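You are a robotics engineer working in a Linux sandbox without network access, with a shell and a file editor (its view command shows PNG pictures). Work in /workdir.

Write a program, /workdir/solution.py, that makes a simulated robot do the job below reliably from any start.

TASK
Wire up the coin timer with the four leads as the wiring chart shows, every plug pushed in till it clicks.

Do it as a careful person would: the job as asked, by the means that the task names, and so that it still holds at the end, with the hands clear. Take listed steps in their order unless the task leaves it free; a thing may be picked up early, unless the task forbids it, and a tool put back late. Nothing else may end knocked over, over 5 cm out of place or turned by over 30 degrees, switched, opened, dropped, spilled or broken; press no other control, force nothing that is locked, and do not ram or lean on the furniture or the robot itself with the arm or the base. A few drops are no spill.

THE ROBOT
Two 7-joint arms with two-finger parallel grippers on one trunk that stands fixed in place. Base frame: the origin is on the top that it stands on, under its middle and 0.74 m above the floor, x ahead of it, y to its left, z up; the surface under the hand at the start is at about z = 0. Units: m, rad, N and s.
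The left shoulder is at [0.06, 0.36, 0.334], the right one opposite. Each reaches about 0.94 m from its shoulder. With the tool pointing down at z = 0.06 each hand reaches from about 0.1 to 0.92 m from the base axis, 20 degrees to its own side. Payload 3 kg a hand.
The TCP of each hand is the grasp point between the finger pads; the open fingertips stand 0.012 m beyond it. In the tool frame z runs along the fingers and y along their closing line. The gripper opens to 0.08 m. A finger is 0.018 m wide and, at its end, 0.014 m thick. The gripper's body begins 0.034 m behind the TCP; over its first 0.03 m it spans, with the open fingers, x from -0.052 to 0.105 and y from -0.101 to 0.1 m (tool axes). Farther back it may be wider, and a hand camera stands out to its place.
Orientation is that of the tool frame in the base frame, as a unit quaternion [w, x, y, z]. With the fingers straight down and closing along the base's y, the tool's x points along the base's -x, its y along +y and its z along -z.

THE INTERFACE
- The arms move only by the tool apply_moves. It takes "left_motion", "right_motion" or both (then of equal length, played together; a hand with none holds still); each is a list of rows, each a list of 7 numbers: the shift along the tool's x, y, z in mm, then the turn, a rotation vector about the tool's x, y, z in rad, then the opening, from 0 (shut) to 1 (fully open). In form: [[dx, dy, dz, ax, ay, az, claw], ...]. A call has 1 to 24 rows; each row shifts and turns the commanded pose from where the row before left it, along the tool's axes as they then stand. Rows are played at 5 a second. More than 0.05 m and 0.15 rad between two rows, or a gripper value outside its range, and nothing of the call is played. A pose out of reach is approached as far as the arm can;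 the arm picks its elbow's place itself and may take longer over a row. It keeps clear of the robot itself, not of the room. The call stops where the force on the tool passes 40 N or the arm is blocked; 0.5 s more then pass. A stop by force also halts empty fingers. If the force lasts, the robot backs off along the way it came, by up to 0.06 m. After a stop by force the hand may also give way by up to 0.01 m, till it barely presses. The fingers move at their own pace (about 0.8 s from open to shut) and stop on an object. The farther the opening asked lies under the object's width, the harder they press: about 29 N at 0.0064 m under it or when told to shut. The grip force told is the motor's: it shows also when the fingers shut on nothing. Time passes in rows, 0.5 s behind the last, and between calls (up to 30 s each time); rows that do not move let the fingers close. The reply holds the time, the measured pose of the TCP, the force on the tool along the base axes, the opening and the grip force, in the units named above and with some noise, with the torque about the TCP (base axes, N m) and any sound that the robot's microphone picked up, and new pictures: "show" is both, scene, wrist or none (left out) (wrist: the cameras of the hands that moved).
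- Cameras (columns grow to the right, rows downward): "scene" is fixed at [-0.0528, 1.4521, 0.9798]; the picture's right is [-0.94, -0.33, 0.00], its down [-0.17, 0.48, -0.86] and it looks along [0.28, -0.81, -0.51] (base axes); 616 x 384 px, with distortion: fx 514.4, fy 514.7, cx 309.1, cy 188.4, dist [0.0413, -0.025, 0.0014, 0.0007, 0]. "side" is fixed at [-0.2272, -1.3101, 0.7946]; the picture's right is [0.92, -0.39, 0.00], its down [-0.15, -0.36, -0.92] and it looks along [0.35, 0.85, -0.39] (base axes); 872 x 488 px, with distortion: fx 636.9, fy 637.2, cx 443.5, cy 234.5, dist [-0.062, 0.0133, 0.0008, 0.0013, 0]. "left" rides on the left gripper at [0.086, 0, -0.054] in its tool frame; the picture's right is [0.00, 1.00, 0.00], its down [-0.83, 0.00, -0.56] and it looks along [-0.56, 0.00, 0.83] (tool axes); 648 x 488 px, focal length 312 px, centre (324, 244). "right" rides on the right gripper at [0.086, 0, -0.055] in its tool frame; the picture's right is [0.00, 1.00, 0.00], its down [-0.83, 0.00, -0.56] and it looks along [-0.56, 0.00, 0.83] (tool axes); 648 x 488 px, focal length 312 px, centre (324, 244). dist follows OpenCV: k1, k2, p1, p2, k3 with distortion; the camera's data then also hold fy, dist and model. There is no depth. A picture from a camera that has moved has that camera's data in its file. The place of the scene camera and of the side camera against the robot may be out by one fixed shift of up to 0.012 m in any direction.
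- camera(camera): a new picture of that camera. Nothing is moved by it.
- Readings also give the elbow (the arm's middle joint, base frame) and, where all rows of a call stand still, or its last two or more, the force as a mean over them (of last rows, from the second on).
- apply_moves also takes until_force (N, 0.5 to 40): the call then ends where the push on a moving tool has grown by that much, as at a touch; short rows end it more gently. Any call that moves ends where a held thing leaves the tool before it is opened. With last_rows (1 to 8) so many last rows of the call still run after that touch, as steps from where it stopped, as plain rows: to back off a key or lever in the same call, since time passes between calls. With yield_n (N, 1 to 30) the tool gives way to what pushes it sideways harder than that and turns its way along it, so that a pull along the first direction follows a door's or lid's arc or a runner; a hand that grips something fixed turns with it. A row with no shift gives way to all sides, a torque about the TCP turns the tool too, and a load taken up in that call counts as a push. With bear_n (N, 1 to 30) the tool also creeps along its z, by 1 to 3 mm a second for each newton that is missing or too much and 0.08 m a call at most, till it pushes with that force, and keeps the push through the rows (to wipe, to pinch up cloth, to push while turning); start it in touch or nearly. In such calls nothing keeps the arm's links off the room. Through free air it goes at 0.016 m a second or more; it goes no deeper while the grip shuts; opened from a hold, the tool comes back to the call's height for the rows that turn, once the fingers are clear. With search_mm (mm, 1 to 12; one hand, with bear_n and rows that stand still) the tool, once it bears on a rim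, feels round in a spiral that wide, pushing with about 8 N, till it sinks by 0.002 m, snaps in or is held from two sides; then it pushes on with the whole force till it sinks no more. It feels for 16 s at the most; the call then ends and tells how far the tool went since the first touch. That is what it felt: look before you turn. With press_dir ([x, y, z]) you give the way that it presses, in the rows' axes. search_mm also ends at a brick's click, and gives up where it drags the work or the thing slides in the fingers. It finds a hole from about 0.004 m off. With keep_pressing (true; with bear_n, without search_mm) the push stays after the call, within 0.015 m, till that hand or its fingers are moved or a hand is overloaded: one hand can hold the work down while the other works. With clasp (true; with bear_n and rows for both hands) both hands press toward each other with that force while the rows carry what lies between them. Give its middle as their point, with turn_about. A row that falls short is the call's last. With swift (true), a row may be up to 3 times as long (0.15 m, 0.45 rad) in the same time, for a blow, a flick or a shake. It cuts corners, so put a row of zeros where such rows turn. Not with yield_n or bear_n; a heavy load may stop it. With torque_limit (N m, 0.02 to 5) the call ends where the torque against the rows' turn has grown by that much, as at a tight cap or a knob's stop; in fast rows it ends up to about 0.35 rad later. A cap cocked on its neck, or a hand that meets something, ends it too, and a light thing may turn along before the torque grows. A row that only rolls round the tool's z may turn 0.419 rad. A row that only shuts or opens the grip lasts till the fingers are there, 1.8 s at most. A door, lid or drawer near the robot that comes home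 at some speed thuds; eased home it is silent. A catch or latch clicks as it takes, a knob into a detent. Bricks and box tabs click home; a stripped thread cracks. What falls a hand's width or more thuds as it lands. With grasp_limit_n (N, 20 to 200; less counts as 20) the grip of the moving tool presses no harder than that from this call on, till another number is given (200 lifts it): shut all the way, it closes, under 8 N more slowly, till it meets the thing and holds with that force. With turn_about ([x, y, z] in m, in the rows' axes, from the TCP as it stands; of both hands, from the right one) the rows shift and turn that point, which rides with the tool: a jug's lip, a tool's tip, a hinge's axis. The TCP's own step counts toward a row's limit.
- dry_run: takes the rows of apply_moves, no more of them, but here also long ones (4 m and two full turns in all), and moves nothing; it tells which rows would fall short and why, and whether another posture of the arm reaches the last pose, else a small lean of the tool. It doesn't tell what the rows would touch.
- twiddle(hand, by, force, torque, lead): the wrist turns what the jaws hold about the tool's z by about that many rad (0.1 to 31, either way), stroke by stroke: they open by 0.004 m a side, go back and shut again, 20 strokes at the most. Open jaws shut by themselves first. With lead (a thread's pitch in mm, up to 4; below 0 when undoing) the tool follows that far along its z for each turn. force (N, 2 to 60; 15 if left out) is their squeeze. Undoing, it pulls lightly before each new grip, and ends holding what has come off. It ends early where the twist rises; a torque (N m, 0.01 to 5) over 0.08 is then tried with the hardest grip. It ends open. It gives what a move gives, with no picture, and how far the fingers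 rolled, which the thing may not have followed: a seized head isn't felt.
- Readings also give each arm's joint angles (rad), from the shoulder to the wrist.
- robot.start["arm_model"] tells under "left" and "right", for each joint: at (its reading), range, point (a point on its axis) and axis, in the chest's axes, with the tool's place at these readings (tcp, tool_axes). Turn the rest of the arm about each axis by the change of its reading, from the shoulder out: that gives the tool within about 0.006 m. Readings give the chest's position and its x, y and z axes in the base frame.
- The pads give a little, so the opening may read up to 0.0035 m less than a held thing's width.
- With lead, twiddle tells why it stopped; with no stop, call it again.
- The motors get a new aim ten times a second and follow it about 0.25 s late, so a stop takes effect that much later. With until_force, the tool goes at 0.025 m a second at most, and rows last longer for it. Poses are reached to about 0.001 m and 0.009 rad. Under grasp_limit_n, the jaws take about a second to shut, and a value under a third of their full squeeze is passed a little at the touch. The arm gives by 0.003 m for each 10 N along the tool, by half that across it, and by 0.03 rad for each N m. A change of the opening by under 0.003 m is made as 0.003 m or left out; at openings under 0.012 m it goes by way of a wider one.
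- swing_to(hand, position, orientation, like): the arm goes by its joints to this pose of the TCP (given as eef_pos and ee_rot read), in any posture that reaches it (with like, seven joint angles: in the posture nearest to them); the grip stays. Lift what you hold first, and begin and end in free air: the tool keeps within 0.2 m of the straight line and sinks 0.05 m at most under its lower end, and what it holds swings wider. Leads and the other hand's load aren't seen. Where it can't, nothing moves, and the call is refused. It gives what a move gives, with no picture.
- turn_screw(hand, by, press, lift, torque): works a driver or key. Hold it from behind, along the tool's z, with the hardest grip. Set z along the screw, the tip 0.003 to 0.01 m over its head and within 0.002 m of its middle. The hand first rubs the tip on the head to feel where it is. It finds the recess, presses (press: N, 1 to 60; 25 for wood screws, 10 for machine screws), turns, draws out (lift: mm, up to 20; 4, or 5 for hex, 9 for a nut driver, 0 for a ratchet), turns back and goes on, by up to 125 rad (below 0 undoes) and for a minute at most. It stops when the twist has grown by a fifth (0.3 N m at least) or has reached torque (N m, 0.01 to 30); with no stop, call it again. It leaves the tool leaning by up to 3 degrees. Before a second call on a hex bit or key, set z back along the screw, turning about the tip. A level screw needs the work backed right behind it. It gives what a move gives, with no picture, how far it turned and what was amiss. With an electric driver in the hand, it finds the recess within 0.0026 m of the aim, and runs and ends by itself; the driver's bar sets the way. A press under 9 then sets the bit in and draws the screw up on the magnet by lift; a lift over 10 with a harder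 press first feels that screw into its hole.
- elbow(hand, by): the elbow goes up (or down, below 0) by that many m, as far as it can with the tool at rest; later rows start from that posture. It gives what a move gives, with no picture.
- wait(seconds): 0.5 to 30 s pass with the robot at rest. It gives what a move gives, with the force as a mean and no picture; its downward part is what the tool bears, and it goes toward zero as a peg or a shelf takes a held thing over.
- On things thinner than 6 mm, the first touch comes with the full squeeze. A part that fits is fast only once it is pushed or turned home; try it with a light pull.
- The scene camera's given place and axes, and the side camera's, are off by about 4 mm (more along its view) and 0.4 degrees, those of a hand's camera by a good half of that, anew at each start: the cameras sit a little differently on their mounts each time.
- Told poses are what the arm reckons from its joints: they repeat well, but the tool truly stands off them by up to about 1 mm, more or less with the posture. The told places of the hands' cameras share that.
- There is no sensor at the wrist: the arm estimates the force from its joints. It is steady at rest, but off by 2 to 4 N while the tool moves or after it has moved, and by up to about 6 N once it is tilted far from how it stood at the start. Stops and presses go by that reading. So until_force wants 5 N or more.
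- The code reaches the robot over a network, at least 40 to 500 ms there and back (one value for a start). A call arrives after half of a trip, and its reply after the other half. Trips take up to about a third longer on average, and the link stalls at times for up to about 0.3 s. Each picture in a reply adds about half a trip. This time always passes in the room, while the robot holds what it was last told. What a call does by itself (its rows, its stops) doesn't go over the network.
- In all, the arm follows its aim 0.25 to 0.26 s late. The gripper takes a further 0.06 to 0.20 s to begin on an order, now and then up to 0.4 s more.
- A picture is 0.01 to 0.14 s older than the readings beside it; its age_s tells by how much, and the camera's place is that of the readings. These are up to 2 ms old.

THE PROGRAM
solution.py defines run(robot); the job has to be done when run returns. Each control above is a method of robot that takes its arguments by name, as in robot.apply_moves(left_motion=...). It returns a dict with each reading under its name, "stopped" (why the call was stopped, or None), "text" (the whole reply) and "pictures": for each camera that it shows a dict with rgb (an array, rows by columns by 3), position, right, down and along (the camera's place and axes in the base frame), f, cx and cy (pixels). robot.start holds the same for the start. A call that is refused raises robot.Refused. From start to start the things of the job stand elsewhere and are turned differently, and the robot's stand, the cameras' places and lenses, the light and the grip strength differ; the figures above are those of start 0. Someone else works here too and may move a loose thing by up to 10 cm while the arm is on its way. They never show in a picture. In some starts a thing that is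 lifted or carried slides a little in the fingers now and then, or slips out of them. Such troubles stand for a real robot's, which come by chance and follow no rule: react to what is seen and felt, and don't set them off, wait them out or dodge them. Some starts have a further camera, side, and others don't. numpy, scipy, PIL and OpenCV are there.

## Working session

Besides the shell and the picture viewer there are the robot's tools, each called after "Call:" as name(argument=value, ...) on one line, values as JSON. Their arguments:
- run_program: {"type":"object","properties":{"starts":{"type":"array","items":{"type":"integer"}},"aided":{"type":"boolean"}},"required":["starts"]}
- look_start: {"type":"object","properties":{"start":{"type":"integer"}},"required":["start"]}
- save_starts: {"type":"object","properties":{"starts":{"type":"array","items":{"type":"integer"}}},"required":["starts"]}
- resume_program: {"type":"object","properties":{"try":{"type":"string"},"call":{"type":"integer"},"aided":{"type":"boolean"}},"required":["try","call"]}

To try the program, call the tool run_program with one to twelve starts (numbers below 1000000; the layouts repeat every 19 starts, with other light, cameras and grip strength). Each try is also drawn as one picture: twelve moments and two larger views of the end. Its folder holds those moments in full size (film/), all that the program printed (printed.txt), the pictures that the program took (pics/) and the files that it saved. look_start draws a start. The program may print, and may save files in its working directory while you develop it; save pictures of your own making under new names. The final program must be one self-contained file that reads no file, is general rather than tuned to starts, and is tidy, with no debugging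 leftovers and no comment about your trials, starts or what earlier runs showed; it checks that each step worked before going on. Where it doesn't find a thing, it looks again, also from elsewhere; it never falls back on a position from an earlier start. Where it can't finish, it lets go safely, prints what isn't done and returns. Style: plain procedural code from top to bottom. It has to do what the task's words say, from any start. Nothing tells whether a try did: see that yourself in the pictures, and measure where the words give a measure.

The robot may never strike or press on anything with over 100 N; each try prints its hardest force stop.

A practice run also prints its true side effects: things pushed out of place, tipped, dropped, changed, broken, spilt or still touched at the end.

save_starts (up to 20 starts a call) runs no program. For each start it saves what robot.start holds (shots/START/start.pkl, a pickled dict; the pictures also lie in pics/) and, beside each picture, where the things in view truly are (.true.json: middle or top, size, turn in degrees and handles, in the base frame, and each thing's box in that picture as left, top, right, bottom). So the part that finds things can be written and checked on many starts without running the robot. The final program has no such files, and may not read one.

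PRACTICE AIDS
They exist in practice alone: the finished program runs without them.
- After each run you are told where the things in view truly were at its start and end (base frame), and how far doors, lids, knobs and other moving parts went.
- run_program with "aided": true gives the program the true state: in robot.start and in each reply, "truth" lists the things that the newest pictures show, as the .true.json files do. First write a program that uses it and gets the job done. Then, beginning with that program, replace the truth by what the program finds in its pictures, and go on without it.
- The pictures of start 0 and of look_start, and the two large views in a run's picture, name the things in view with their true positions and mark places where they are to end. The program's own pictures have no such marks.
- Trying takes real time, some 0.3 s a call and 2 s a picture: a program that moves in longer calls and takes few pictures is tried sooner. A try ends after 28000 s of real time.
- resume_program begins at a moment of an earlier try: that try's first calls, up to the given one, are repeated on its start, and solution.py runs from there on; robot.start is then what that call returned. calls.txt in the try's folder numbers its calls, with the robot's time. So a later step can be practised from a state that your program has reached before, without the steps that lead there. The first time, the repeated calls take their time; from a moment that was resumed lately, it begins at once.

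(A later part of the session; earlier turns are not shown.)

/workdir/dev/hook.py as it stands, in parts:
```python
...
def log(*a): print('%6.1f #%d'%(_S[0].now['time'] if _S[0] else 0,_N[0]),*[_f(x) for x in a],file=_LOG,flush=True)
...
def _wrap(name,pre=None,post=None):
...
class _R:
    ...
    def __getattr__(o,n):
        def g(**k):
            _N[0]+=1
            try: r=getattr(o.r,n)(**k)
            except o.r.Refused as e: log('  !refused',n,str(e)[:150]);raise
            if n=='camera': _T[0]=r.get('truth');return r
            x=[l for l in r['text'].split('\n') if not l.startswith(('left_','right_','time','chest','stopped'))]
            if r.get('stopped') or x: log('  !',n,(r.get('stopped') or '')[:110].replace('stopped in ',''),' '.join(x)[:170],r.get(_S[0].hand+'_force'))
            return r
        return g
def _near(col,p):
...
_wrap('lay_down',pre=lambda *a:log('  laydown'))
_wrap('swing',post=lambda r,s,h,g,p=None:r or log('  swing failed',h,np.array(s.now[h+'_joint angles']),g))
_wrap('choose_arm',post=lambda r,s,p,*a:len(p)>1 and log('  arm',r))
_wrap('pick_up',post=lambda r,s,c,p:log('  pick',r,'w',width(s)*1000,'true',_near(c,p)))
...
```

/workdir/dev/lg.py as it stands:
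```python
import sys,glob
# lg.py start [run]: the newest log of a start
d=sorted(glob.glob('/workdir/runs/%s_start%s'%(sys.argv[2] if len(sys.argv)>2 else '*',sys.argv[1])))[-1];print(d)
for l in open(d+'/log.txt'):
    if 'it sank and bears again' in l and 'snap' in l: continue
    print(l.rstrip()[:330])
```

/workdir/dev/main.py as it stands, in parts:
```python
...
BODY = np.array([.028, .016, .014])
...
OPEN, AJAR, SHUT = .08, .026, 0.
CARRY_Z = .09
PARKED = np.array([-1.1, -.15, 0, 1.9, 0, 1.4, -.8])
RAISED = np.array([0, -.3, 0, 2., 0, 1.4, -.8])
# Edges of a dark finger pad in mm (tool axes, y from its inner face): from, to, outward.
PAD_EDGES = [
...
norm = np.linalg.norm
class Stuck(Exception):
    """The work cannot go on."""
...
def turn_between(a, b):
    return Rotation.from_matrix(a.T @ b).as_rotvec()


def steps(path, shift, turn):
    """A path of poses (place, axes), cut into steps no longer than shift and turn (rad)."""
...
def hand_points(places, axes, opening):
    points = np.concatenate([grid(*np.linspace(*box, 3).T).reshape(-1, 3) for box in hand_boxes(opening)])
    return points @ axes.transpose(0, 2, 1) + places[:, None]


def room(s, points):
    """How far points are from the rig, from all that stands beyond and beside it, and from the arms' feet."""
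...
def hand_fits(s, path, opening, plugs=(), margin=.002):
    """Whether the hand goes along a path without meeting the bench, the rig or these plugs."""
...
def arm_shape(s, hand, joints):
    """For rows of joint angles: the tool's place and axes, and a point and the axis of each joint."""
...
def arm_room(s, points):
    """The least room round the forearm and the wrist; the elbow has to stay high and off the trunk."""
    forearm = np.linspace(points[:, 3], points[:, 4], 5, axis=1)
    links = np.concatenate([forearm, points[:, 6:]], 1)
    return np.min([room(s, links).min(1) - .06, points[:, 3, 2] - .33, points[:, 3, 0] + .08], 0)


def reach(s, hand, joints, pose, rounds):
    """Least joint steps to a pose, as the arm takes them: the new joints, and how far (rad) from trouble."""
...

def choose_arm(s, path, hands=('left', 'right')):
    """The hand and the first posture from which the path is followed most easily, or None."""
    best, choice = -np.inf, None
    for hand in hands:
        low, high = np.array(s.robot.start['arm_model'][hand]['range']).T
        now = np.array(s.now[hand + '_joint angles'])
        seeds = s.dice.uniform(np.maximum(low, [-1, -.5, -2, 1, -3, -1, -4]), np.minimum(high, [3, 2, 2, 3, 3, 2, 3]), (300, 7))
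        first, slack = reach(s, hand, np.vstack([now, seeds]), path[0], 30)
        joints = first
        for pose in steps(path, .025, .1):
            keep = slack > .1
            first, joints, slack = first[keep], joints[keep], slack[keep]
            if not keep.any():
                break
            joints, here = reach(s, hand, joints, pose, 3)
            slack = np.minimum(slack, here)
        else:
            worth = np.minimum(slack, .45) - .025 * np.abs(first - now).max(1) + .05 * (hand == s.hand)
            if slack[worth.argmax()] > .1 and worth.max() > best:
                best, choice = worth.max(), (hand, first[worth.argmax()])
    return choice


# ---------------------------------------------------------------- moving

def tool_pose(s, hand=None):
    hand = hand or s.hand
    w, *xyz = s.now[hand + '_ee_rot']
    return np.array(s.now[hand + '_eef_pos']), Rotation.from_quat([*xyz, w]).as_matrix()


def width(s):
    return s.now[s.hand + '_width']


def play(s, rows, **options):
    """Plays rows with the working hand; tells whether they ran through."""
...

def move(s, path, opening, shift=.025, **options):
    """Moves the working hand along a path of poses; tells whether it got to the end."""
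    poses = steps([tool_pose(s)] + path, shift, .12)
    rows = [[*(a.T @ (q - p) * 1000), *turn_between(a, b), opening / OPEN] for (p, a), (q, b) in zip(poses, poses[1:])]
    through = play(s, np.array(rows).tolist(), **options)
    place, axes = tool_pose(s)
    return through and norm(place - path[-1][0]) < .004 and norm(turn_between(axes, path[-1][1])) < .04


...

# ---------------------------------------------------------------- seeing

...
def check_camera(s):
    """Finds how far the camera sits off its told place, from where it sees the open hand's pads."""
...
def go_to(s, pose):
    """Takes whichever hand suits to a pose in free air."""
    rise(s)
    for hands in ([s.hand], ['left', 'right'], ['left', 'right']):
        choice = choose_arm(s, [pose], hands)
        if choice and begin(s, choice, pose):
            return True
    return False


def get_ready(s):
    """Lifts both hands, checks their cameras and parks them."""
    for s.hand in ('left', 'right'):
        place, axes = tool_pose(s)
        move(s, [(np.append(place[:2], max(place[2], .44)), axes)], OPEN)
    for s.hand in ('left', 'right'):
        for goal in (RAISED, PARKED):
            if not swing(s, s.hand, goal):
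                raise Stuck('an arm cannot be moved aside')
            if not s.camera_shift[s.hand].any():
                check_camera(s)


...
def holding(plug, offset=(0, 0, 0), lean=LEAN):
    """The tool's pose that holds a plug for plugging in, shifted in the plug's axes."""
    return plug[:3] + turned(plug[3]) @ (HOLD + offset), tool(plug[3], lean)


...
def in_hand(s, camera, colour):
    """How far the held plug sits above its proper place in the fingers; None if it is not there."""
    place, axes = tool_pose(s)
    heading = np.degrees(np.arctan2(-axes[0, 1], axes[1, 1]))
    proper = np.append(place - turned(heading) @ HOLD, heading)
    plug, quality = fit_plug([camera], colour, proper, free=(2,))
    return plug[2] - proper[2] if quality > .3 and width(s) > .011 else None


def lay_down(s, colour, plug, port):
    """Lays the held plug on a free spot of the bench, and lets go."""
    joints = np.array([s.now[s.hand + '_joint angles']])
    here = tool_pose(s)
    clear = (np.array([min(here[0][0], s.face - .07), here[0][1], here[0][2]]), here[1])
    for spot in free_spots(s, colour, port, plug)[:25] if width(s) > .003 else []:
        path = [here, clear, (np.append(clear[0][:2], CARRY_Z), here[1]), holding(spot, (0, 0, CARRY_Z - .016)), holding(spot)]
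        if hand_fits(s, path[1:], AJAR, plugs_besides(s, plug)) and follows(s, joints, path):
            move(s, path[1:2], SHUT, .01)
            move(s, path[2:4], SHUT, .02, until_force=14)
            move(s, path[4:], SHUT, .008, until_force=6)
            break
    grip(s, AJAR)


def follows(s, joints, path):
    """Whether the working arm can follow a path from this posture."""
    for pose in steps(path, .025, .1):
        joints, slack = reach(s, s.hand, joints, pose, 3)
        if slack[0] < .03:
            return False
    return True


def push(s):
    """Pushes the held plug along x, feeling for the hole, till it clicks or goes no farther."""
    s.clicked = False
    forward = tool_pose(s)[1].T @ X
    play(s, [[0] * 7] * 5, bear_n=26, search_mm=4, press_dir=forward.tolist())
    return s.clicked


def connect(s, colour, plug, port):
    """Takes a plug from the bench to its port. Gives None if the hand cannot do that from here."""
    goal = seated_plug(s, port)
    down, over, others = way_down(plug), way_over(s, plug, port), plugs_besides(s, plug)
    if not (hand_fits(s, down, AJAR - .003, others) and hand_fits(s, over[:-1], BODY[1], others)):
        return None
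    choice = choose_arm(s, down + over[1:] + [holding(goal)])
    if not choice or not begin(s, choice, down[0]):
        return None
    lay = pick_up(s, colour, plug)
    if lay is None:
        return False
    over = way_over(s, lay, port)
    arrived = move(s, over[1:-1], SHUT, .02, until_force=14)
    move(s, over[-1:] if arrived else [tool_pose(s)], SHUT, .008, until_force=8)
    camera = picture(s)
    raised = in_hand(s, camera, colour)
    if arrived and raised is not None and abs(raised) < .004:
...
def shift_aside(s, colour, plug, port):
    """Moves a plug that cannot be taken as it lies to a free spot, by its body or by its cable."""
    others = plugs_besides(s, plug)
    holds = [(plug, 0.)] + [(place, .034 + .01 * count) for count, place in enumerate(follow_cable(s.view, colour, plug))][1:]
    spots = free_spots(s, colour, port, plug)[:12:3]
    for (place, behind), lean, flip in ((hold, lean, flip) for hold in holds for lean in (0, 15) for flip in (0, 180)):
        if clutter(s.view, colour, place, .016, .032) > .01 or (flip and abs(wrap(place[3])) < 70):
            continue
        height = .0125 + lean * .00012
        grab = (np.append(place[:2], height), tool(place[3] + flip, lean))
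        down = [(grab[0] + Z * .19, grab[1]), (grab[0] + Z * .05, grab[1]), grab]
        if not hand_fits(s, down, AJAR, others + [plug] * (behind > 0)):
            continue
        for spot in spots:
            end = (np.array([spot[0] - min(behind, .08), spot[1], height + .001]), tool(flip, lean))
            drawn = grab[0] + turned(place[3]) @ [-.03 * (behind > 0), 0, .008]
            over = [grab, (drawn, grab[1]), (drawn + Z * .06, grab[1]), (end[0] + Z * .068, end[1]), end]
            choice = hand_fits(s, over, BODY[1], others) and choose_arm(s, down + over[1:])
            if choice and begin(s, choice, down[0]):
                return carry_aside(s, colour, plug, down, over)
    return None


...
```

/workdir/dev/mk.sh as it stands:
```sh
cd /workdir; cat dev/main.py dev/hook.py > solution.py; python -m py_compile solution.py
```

```bash
cd /workdir/dev; tail -1 ../runs/011_start0/log.txt; python - <<'E'
s=open('main.py').read()
s=s.replace("PARKED = np.array([-1.1, -.15, 0, 1.9, 0, 1.4, -.8])\nRAISED = np.array([0, -.3, 0, 2., 0, 1.4, -.8])\n","PARKED = np.array([0, -.1, -1.15, 1.9, 0, 1.4, -.8])\n")
a=s.index('def choose_arm');b=s.index('# ---------------------------------------------------------------- moving')
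s=s[:a]+'''def postures(s, path, hands):
    """Hands and first postures from which a path can be followed, the easiest first."""
    found = []
    for hand in hands:
        now = np.array(s.now[hand + '_joint angles'])
        seeds = s.dice.uniform([-1.5, -1, -2, 1, -2.8, -.5, -3.6], [2.8, 1.5, 2.5, 3, 2.8, 2, 2], (300, 7))
        first, slack = reach(s, hand, np.vstack([now, seeds]), path[0], 30)
        joints = first
        for pose in steps(path, .025, .1):
            if (slack > .1).any():
                first, joints, slack = (rows[slack > .1] for rows in (first, joints, slack))
                joints, here = reach(s, hand, joints, pose, 3)
                slack = np.minimum(slack, here)
        worth = np.minimum(slack, .45) - .025 * np.abs(first - now).max(1) + .05 * (hand == s.hand)
        found += [(worth[row], hand, first[row]) for row in np.flatnonzero(slack > .1)]
    choices = []
    for _, hand, posture in sorted(found, key=lambda choice: -choice[0]):
        if all(hand != other or np.abs(posture - like).max() > .6 for other, like in choices):
            choices.append((hand, posture))
    return choices


'''+s[b:]
a=s.index('def move(');b=s.index('# ---------------------------------------------------------------- seeing')
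s=s[:a]+'''def rows_along(s, path, opening, shift, turn):
    poses = steps([tool_pose(s)] + path, shift, turn)
    return np.array([[*(a.T @ (q - p) * 1000), *turn_between(a, b), min(opening / OPEN, 1)]
                     for (p, a), (q, b) in zip(poses, poses[1:])]).tolist()


def move(s, path, opening, shift=.025, **options):
    """Moves the working hand along a path of poses; tells whether it got to the end."""
    through = play(s, rows_along(s, path, opening, shift, .12), **options)
    place, axes = tool_pose(s)
    return through and norm(place - path[-1][0]) < .004 and norm(turn_between(axes, path[-1][1])) < .04


def in_reach(s, path):
    """Whether the arm itself reckons that it can follow a path from where it stands."""
    cuts = (rows_along(s, path, AJAR, shift, 5 * shift) for shift in (.04, .07, .12, 1))
    rows = next(rows for rows in cuts if len(rows) <= 24)
    return 'fall short' not in s.robot.dry_run(**{s.hand + '_motion': rows})['text']


def grip(s, opening):
    play(s, [[0] * 6 + [opening / OPEN]] * 2)


def swing(s, goal, pose=None):
    """Takes the working arm through free air to a posture, in hops short enough to know its way."""
    now = np.array(s.now[s.hand + '_joint angles'])
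    low, high = np.array(s.robot.start['arm_model'][s.hand]['range']).T
    for spread in np.linspace(0, .8, 80):
        via = np.clip((now + goal) / 2 + s.dice.normal(0, spread, 7), low + .1, high - .1)
        places, axes, points, _ = arm_shape(s, s.hand, np.r_[np.linspace(now, via, 25), np.linspace(via, goal, 25)])
        outline = hand_points(places, axes, OPEN)
        clear = np.min([room(s, outline).min(1), outline[..., 2].min(1) - .1, arm_room(s, points) + .03], 0)
        if clear.min() > min(.025, clear[0] - .003, clear[-1] - .003):
            break
    else:
        return False
    route = [now, via, goal] if spread else [now, goal]
    hops = np.concatenate([np.linspace(a, b, int(np.abs(b - a).max() / .9) + 2)[1:] for a, b in zip(route, route[1:])])
    poses = list(zip(*arm_shape(s, s.hand, hops)[:2]))
    for hop, (place, axes) in zip(hops, poses[:-1] + [pose or poses[-1]]):
        quaternion = np.roll(Rotation.from_matrix(axes).as_quat(), 1)
        try:
            s.now = s.robot.swing_to(hand=s.hand, position=place.tolist(), orientation=quaternion.tolist(), like=hop.tolist())
        except s.robot.Refused:
            return False
        if s.now['stopped']:
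            return False
    return True


def heading_of(axes):
    return np.degrees(np.arctan2(-axes[0, 1], axes[1, 1]))


def rise(s):
    """Takes the working hand back from the rig and up into free air."""
    place, axes = tool_pose(s)
    if place[2] < .19:
        back = place - axes @ Z * .03 + Z * .01
        move(s, [(back, axes), (np.append(back[:2], .21), axes)], width(s), .02)


def begin(s, path, hands=('left', 'right')):
    """Brings a hand that can follow a path to its first pose, with the other arm parked."""
    for hand, posture in postures(s, path, hands)[:5]:
        if hand != s.hand and swing(s, PARKED):
            s.hand = hand
        if hand == s.hand and swing(s, posture, path[0]) and (len(path) == 1 or in_reach(s, path[1:])):
            return True
    return False


'''+s[b:]
s=s.replace('''    rise(s)
    for hands in ([s.hand], ['left', 'right'], ['left', 'right']):
        choice = choose_arm(s, [pose], hands)
        if choice and begin(s, choice, pose):
            return True
    return False
''','''    rise(s)
    return begin(s, [pose], [s.hand]) or begin(s, [pose])
''')
s=s.replace('''        for goal in (RAISED, PARKED):
            if not swing(s, s.hand, goal):
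                raise Stuck('an arm cannot be moved aside')
            if not s.camera_shift[s.hand].any():
                check_camera(s)
''','''        checked = check_camera(s)
        if not any(swing(s, PARKED) for _ in range(3)):
            raise Stuck('an arm cannot be moved aside')
        if not checked:
            check_camera(s)
''')
s=s.replace("""    choice = choose_arm(s, down + over[1:] + [holding(goal)])
    if not choice or not begin(s, choice, down[0]):
        return None
""","""    if not begin(s, down + over[1:] + [holding(goal)]):
        return None
""")
s=s.replace("""            choice = hand_fits(s, over, BODY[1], others) and choose_arm(s, down + over[1:])
            if choice and begin(s, choice, down[0]):
""","""            if hand_fits(s, over, BODY[1], others) and begin(s, down + over[1:]):
""")
s=s.replace("    heading = np.degrees(np.arctan2(-axes[0, 1], axes[1, 1]))\n    proper","    heading = heading_of(axes)\n    proper")
a=s.index('def follows(');b=s.index('def push(')
s=s[:a]+s[b:]
s=s.replace("    joints = np.array([s.now[s.hand + '_joint angles']])\n    here","    here").replace("follows(s, joints, path)","in_reach(s, path[1:])")
open('main.py','w').write(s)
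s=open('hook.py').read()
s=s.replace("if n=='camera': _T[0]=r.get('truth');return r","if n=='camera': _T[0]=r.get('truth');return r\n            if n=='dry_run':\n                if 'short' in r['text']: log('  !dry',r['text'][:200].replace('\\n',' '))\n                return r")
s=s.replace("'chest','stopped'))]","'chest','stopped')) and 'joints allow' not in l]")
s=s.replace("lambda r,s,h,g,p=None:r or log('  swing failed',h,np.array(s.now[h+'_joint angles']),g)","lambda r,s,g,p=None:r or log('  swing failed',s.hand,np.array(s.now[s.hand+'_joint angles']),g)")
s=s.replace("_wrap('choose_arm',post=lambda r,s,p,*a:len(p)>1 and log('  arm',r))","_wrap('postures',post=lambda r,s,p,*a:len(p)>1 and log('  arm',len(r),r[:1]))")
open('hook.py','w').write(s)
E
sh mk.sh
```

```text
 235.1 #121 END real 395.8 cpu 7.461
```

Call:
run_program(starts=[0], aided=true)

```text
start 0: the program ran to its end; ended at 1304 s after 729 calls; force stops 0; side effects: none; picture: runs/012_start0/film.png
truly, at the start (base frame, m): green lead middle [0.263, 0.317, 0.003]; green plug middle [0.362, 0.394, 0.007], turned -81.0 degrees; green plug middle [0.382, 0.275, 0.007], turned -81.0 degrees; red lead middle [0.283, 0.088, 0.003]; red plug middle [0.398, 0.135, 0.007], turned -97.0 degrees; red plug middle [0.384, 0.016, 0.007], turned -97.0 degrees; blue lead middle [0.28, -0.008, 0.004]; blue plug middle [0.375, 0.071, 0.007], turned -79.0 degrees; blue plug middle [0.398, -0.047, 0.007], turned -79.0 degrees; yellow lead middle [0.26, -0.194, 0.003]; yellow plug middle [0.361, -0.12, 0.007], turned -83.0 degrees; yellow plug middle [0.377, -0.239, 0.007], turned -83.0 degrees; wiring chart middle [0.641, 0.073, 0.163], turned -87.0 degrees
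truly, at the end (base frame, m): green lead middle [0.196, 0.12, 0.003]; green plug middle [0.329, 0.161, 0.007], turned -92.0 degrees; green plug middle [0.281, 0.05, 0.007], turned -89.0 degrees; red lead middle [0.326, 0.259, 0.021]; red plug middle [0.426, 0.355, 0.042], turned -90.0 degrees; red plug middle [0.426, 0.162, 0.042], turned -91.0 degrees; blue lead middle [0.326, -0.076, 0.02]; blue plug middle [0.426, 0.018, 0.042], turned -90.0 degrees; blue plug middle [0.426, -0.175, 0.042], turned -91.0 degrees; yellow lead middle [0.235, -0.082, 0.007]; yellow plug middle [0.339, -0.085, 0.021], turned -126.0 degrees; yellow plug middle [0.334, -0.072, 0.007], turned -61.0 degrees; tall bamboo middle [0.365, -0.33, 0.099], turned -55.0 degrees; purple kale rosette middle [0.29, -0.345, 0.044], turned -90.0 degrees; short bamboo middle [0.365, -0.385, 0.069], turned -140.0 degrees; wiring chart middle [0.641, 0.073, 0.163], turned -87.0 degrees
Stopped: too many setbacks. Not plugged in: COIN ACCEPTOR, LID LOCK, timer COIN, timer LOCK.
```

```bash
cd /workdir; python dev/lg.py 0 | cut -c1-250 | head -90
```

```text
/workdir/runs/012_start0
   1.9 #3 camera left True [2.9 -3.0 0.3]
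   6.3 #6 camera right True [-0.4 0.4 2.6]
  17.5 #12 timer (0.6578 0.44 0.09)
  20.4 #14 timer (0.8364 0.4405 0.0905)
  23.0 #16 SURVEY home 0 filled 0 (r [400.3 136.0 7.0 -7] [385.7 16.0 7.0 -7]) (y [376.0 -241.0 7.0 4] [358.8 -118.5 7.0 7]) (g [381.0 276.5 7.0 11] [361.7 395.5 7.0 11]) (b [376.2 71.5 7.0 10] [398.7 -46.5 7.0 10])
  23.0 #16   arm 4 ((left [1.96, 0.12, -1.0, 2.39, -0.1, 0.62, 1.22]))
  31.8 #20   swing failed left [-0.05, -0.09, -1.11, 1.9, 0.01, 1.4, -0.81] [1.96, 0.12, -1.0, 2.39, -0.1, 0.62, 1.22]
  47.1 #30   pick [397.5 -45.8 7.0 11] w 15 true (b [396.6 -47.3 7.0 11] 90 14)
  58.6 #33   inhand -0.24 w 15 true [-2.0 0.4 -0.6] 94
  58.6 #33   port [0.0 2.0 -0.3] 0.6398
  64.3 #36   push True [12.7 -1.1 0.5] x -26
  65.5 #37 CONNECT blue [398.7 -46.5 7.0 10] WATER VALVE left True
  71.1 #41 SURVEY home 1 filled 1 (r [398.0 137.3 7.0 -6] [384.0 18.0 7.0 -7]) (y [374.5 -237.0 7.0 2] [357.8 -118.0 7.0 6]) (g [379.0 278.0 7.0 11] [359.3 397.0 7.0 11]) (b [376.8 67.5 7.0 32])
  71.1 #41    odd (b [375.8 65.3 7.0 32] 89 15)
  71.1 #41   arm 5 ((left [-0.13, -0.3, 1.04, 2.65, 0.14, 0.63, 1.33]))
  83.4 #50   pick [376.8 66.3 7.0 32] w 15 true (b [375.8 65.3 7.0 32] 89 15)
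  91.4 #53   inhand -0.26 w 15 true [-0.7 0.2 0.4] 89
  91.4 #53   port [0.0 0.8 -0.8] 0.7377
  97.0 #56   push True [11.7 -0.2 1.2] x -27.2
  98.1 #57 CONNECT blue [376.8 67.5 7.0 32] timer VALVE left True
 103.8 #61 SURVEY home 2 filled 2 (r [398.0 137.7 7.0 -7] [380.5 21.7 7.0 0]) (y [374.5 -236.0 7.0 3]) (g [379.2 278.5 7.0 11] [359.5 397.5 7.0 11])
 103.8 #61    odd (r [382.6 16.2 7.0 -7] 90 14) (y [358.0 -120.4 7.0 7] 90 14)
 103.8 #61   arm 2 ((right [1.62, 0.6, -0.53, 1.69, 0.2, 0.83, 0.87]))
 131.8 #77   pick [380.3 275.3 7.0 9] w 15 true (g [379.0 274.5 7.0 9] 90 14)
 152.8 #81   inhand None w 15 true [-1.1 0.3 1.2] 90
 152.8 #81   laydown
 167.8 #85   ! apply_moves row 10 (right hand): the force on the tool changed by as much as was asked; the commanded pose now   (1.6 -0.1 0.5)
 171.1 #85   move short [-0.3 -0.2 12.8] 0.002024
 172.3 #86 CONNECT green [379.2 278.5 7.0 11] LID LOCK right False
 178.2 #90 SURVEY home 2 filled 2 (r [399.8 136.0 7.0 -7] [382.0 19.2 7.0 0]) (y [375.5 -241.3 7.0 4] [360.0 -120.8 7.0 4]) (g [319.0 228.3 7.0 -17] [337.5 202.0 7.0 22])
 178.2 #90   arm 3 ((right [2.03, 0.47, -1.01, 2.11, 0.34, 0.73, 0.95]))
 188.1 #98   pick [397.5 135.2 7.0 -7] w 15 true (r [396.6 135.2 7.0 -7] 90 14)
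 204.2 #101   inhand -1 w 15 true [-0.9 0.0 -0.6] 93
 204.2 #101   port [0.0 -2.5 -0.5] 0.4206
 210.4 #104   push True [12.6 -0.5 -0.2] x -26.6
 211.6 #105 CONNECT red [399.8 136.0 7.0 -7] POWER SUPPLY right True
 216.0 #108 SURVEY home 3 filled 3 (r [368.5 82.7 7.0 -53]) (y [375.7 -241.5 7.0 5] [360.0 -120.8 7.0 4]) (g [319.0 228.5 7.0 -16] [337.5 202.0 7.0 22])
 216.0 #108 CONNECT red [368.5 82.7 7.0 -53] timer POWER right None
 216.0 #108   arm 0 ()
 216.0 #108 CONNECT yellow [360.0 -120.8 7.0 4] COIN ACCEPTOR right None
 216.0 #108 CONNECT green [337.5 202.0 7.0 22] LID LOCK right None
 216.0 #108 CONNECT yellow [375.7 -241.5 7.0 5] timer COIN right None
 216.0 #108   arm 3 ((right [1.62, 0.45, -0.41, 1.86, -0.0, 0.86, 1.52]))
 218.6 #110   !dry right hand would fall short: row 9 (row 9: the arm would meet the other arm; short by 0.005 m and 0.0 rad; another posture of the arm reaches the last pose)
 218.6 #111   !refused swing_to it found no way there; nothing moved
 218.6 #111   swing failed right [1.59, 0.44, -0.38, 1.86, -0.02, 0.86, 1.54] [2.13, 0.7, -1.02, 1.84, 0.51, 0.95, 1.2]
 224.1 #115   !refused swing_to it found no way there; nothing moved
 224.1 #115   swing failed right [-0.37, -0.43, 1.47, 1.85, 0.36, 0.94, 1.3] [-1.0, -0.72, 2.11, 1.83, 0.53, 0.95, 1.19]
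 224.1 #115 CONNECT green [319.0 228.5 7.0 -16] timer LOCK right None
 224.1 #115   arm 7 ((right [-0.88, -0.63, 1.84, 2.13, 0.76, 0.97, 1.45]))
 241.9 #124 SHIFT red [368.5 82.7 7.0 -53] timer POWER right True
 246.4 #127 SURVEY home 3 filled 3 (r [357.0 140.5 7.0 -30]) (y [375.8 -241.3 7.0 5] [359.0 -120.5 7.0 6]) (g [337.5 202.5 7.0 23] [319.0 228.5 7.0 -16])
 246.4 #127    odd (r [352.8 140.7 7.0 -31] 88 15)
 246.4 #127   arm 3 ((right [-0.92, -0.64, 1.97, 2.05, 0.53, 0.9, 1.3]))
 255.3 #134   pick [354.2 141.0 7.0 -30] w 15 true (r [352.8 140.7 7.0 -31] 88 15)
 263.4 #137   inhand -0.5 w 15 true [0.2 -0.1 0.0] 88
 263.4 #137   port [0.0 -1.0 -0.5] 0.7183
 265.2 #140   ! apply_moves row 5 (right hand): it sank and bears again, or is held from two sides; the commanded pose is now t the right tool went since the first touch: [0.0036, -0.0013, 0.0016] (-0.6 0.4 -0.1)
 273.1 #140   push False [6.0 -0.8 1.8] x -31.9
 273.1 #140   laydown
 277.6 #144   ! apply_moves row 10 (right hand): the force on the tool changed by as much as was asked; the commanded pose now   (1.7 0.1 1.4)
 281.5 #144   move short [-1.1 0.1 0.4] 0.002242
 282.7 #145 CONNECT red [357.0 140.5 7.0 -30] timer POWER right False
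 288.4 #149 SURVEY home 3 filled 3 (r [364.5 156.5 7.0 -18]) (y [375.5 -241.5 7.0 5] [359.2 -118.5 7.0 8]) (g [319.0 228.0 7.0 -17] [337.8 201.8 7.0 22])
 288.4 #149    odd (r [360.7 155.5 8.0 -19] 87 17)
 288.4 #149   arm 0 ()
 288.4 #149 CONNECT yellow [359.2 -118.5 7.0 8] COIN ACCEPTOR right None
 288.4 #149 CONNECT yellow [375.5 -241.5 7.0 5] timer COIN right None
 288.4 #149 CONNECT green [337.8 201.8 7.0 22] LID LOCK right None
 288.4 #149   arm 3 ((right [-1.13, -0.6, 2.27, 1.84, 0.35, 0.9, 1.32]))
 291.0 #151   !refused swing_to it found no way there; nothing moved
 291.0 #151   swing failed right [-0.56, -0.08, 1.65, 1.76, 0.25, 1.23, 1.18] [-1.13, -0.6, 2.27, 1.84, 0.35, 0.9, 1.32]
 296.7 #155   !dry right hand would fall short: row 9 (row 9: the arm would meet the other arm; short by 0.005 m and 0.0 rad; another posture of the arm reaches the last pose)
 296.7 #156   !refused swing_to it found no way there; nothing moved
 296.7 #156   swing failed right [1.54, 0.44, -0.33, 1.86, -0.05, 0.86, 1.57] [2.1, 0.67, -0.98, 1.84, 0.47, 0.93, 1.25]
 296.7 #156 CONNECT green [319.0 228.0 7.0 -17] timer LOCK right None
 296.7 #156   arm 11 ((right [1.44, -0.38, -0.81, 2.73, -0.42, 0.72, 0.84]))
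 314.4 #165 SHIFT yellow [359.2 -118.5 7.0 8] COIN ACCEPTOR right True
 320.4 #169 SURVEY home 3 filled 3 (r [363.8 157.0 7.0 -19]) (y [376.3 -240.3 7.0 -4] [341.5 -69.7 7.0 2]) (g [319.0 228.5 7.0 -17] [337.3 202.0 7.0 22])
 320.4 #169    odd (r [360.7 155.5 8.0 -19] 87 17)
 320.4 #169   arm 1 ((right [-0.02, -0.54, 1.05, 2.81, 0.59, 0.6, 0.46]))
 330.3 #177   pick [340.0 -68.7 7.0 5] w 15 true (y [339.0 -69.3 7.0 5] 90 14)
 350.7 #181   inhand None w 15 true [-1.3 -0.7 0.0] 90
 350.7 #181   laydown
 367.6 #185   ! apply_moves row 10 (right hand): the force on the tool changed by as much as was asked; the commanded pose now   (0.6 -0.1 2.7)
 371.0 #185   move short [0.1 0.2 14.2] 0.002575
 372.2 #186 CONNECT yellow [341.5 -69.7 7.0 2] COIN ACCEPTOR right False
 378.3 #190 SURVEY home 3 filled 3 (r [365.0 156.5 7.0 -20]) (y [337.2 -74.0 7.0 -22]) (g [319.7 228.0 7.0 -17] [338.2 202.3 7.0 22])
 378.3 #190    odd (r [360.7 155.5 8.0 -20] 86 17) (y [337.2 -69.8 21.0 -23] 90 14) (y [327.4 -70.5 7.0 30] 90 14)
```

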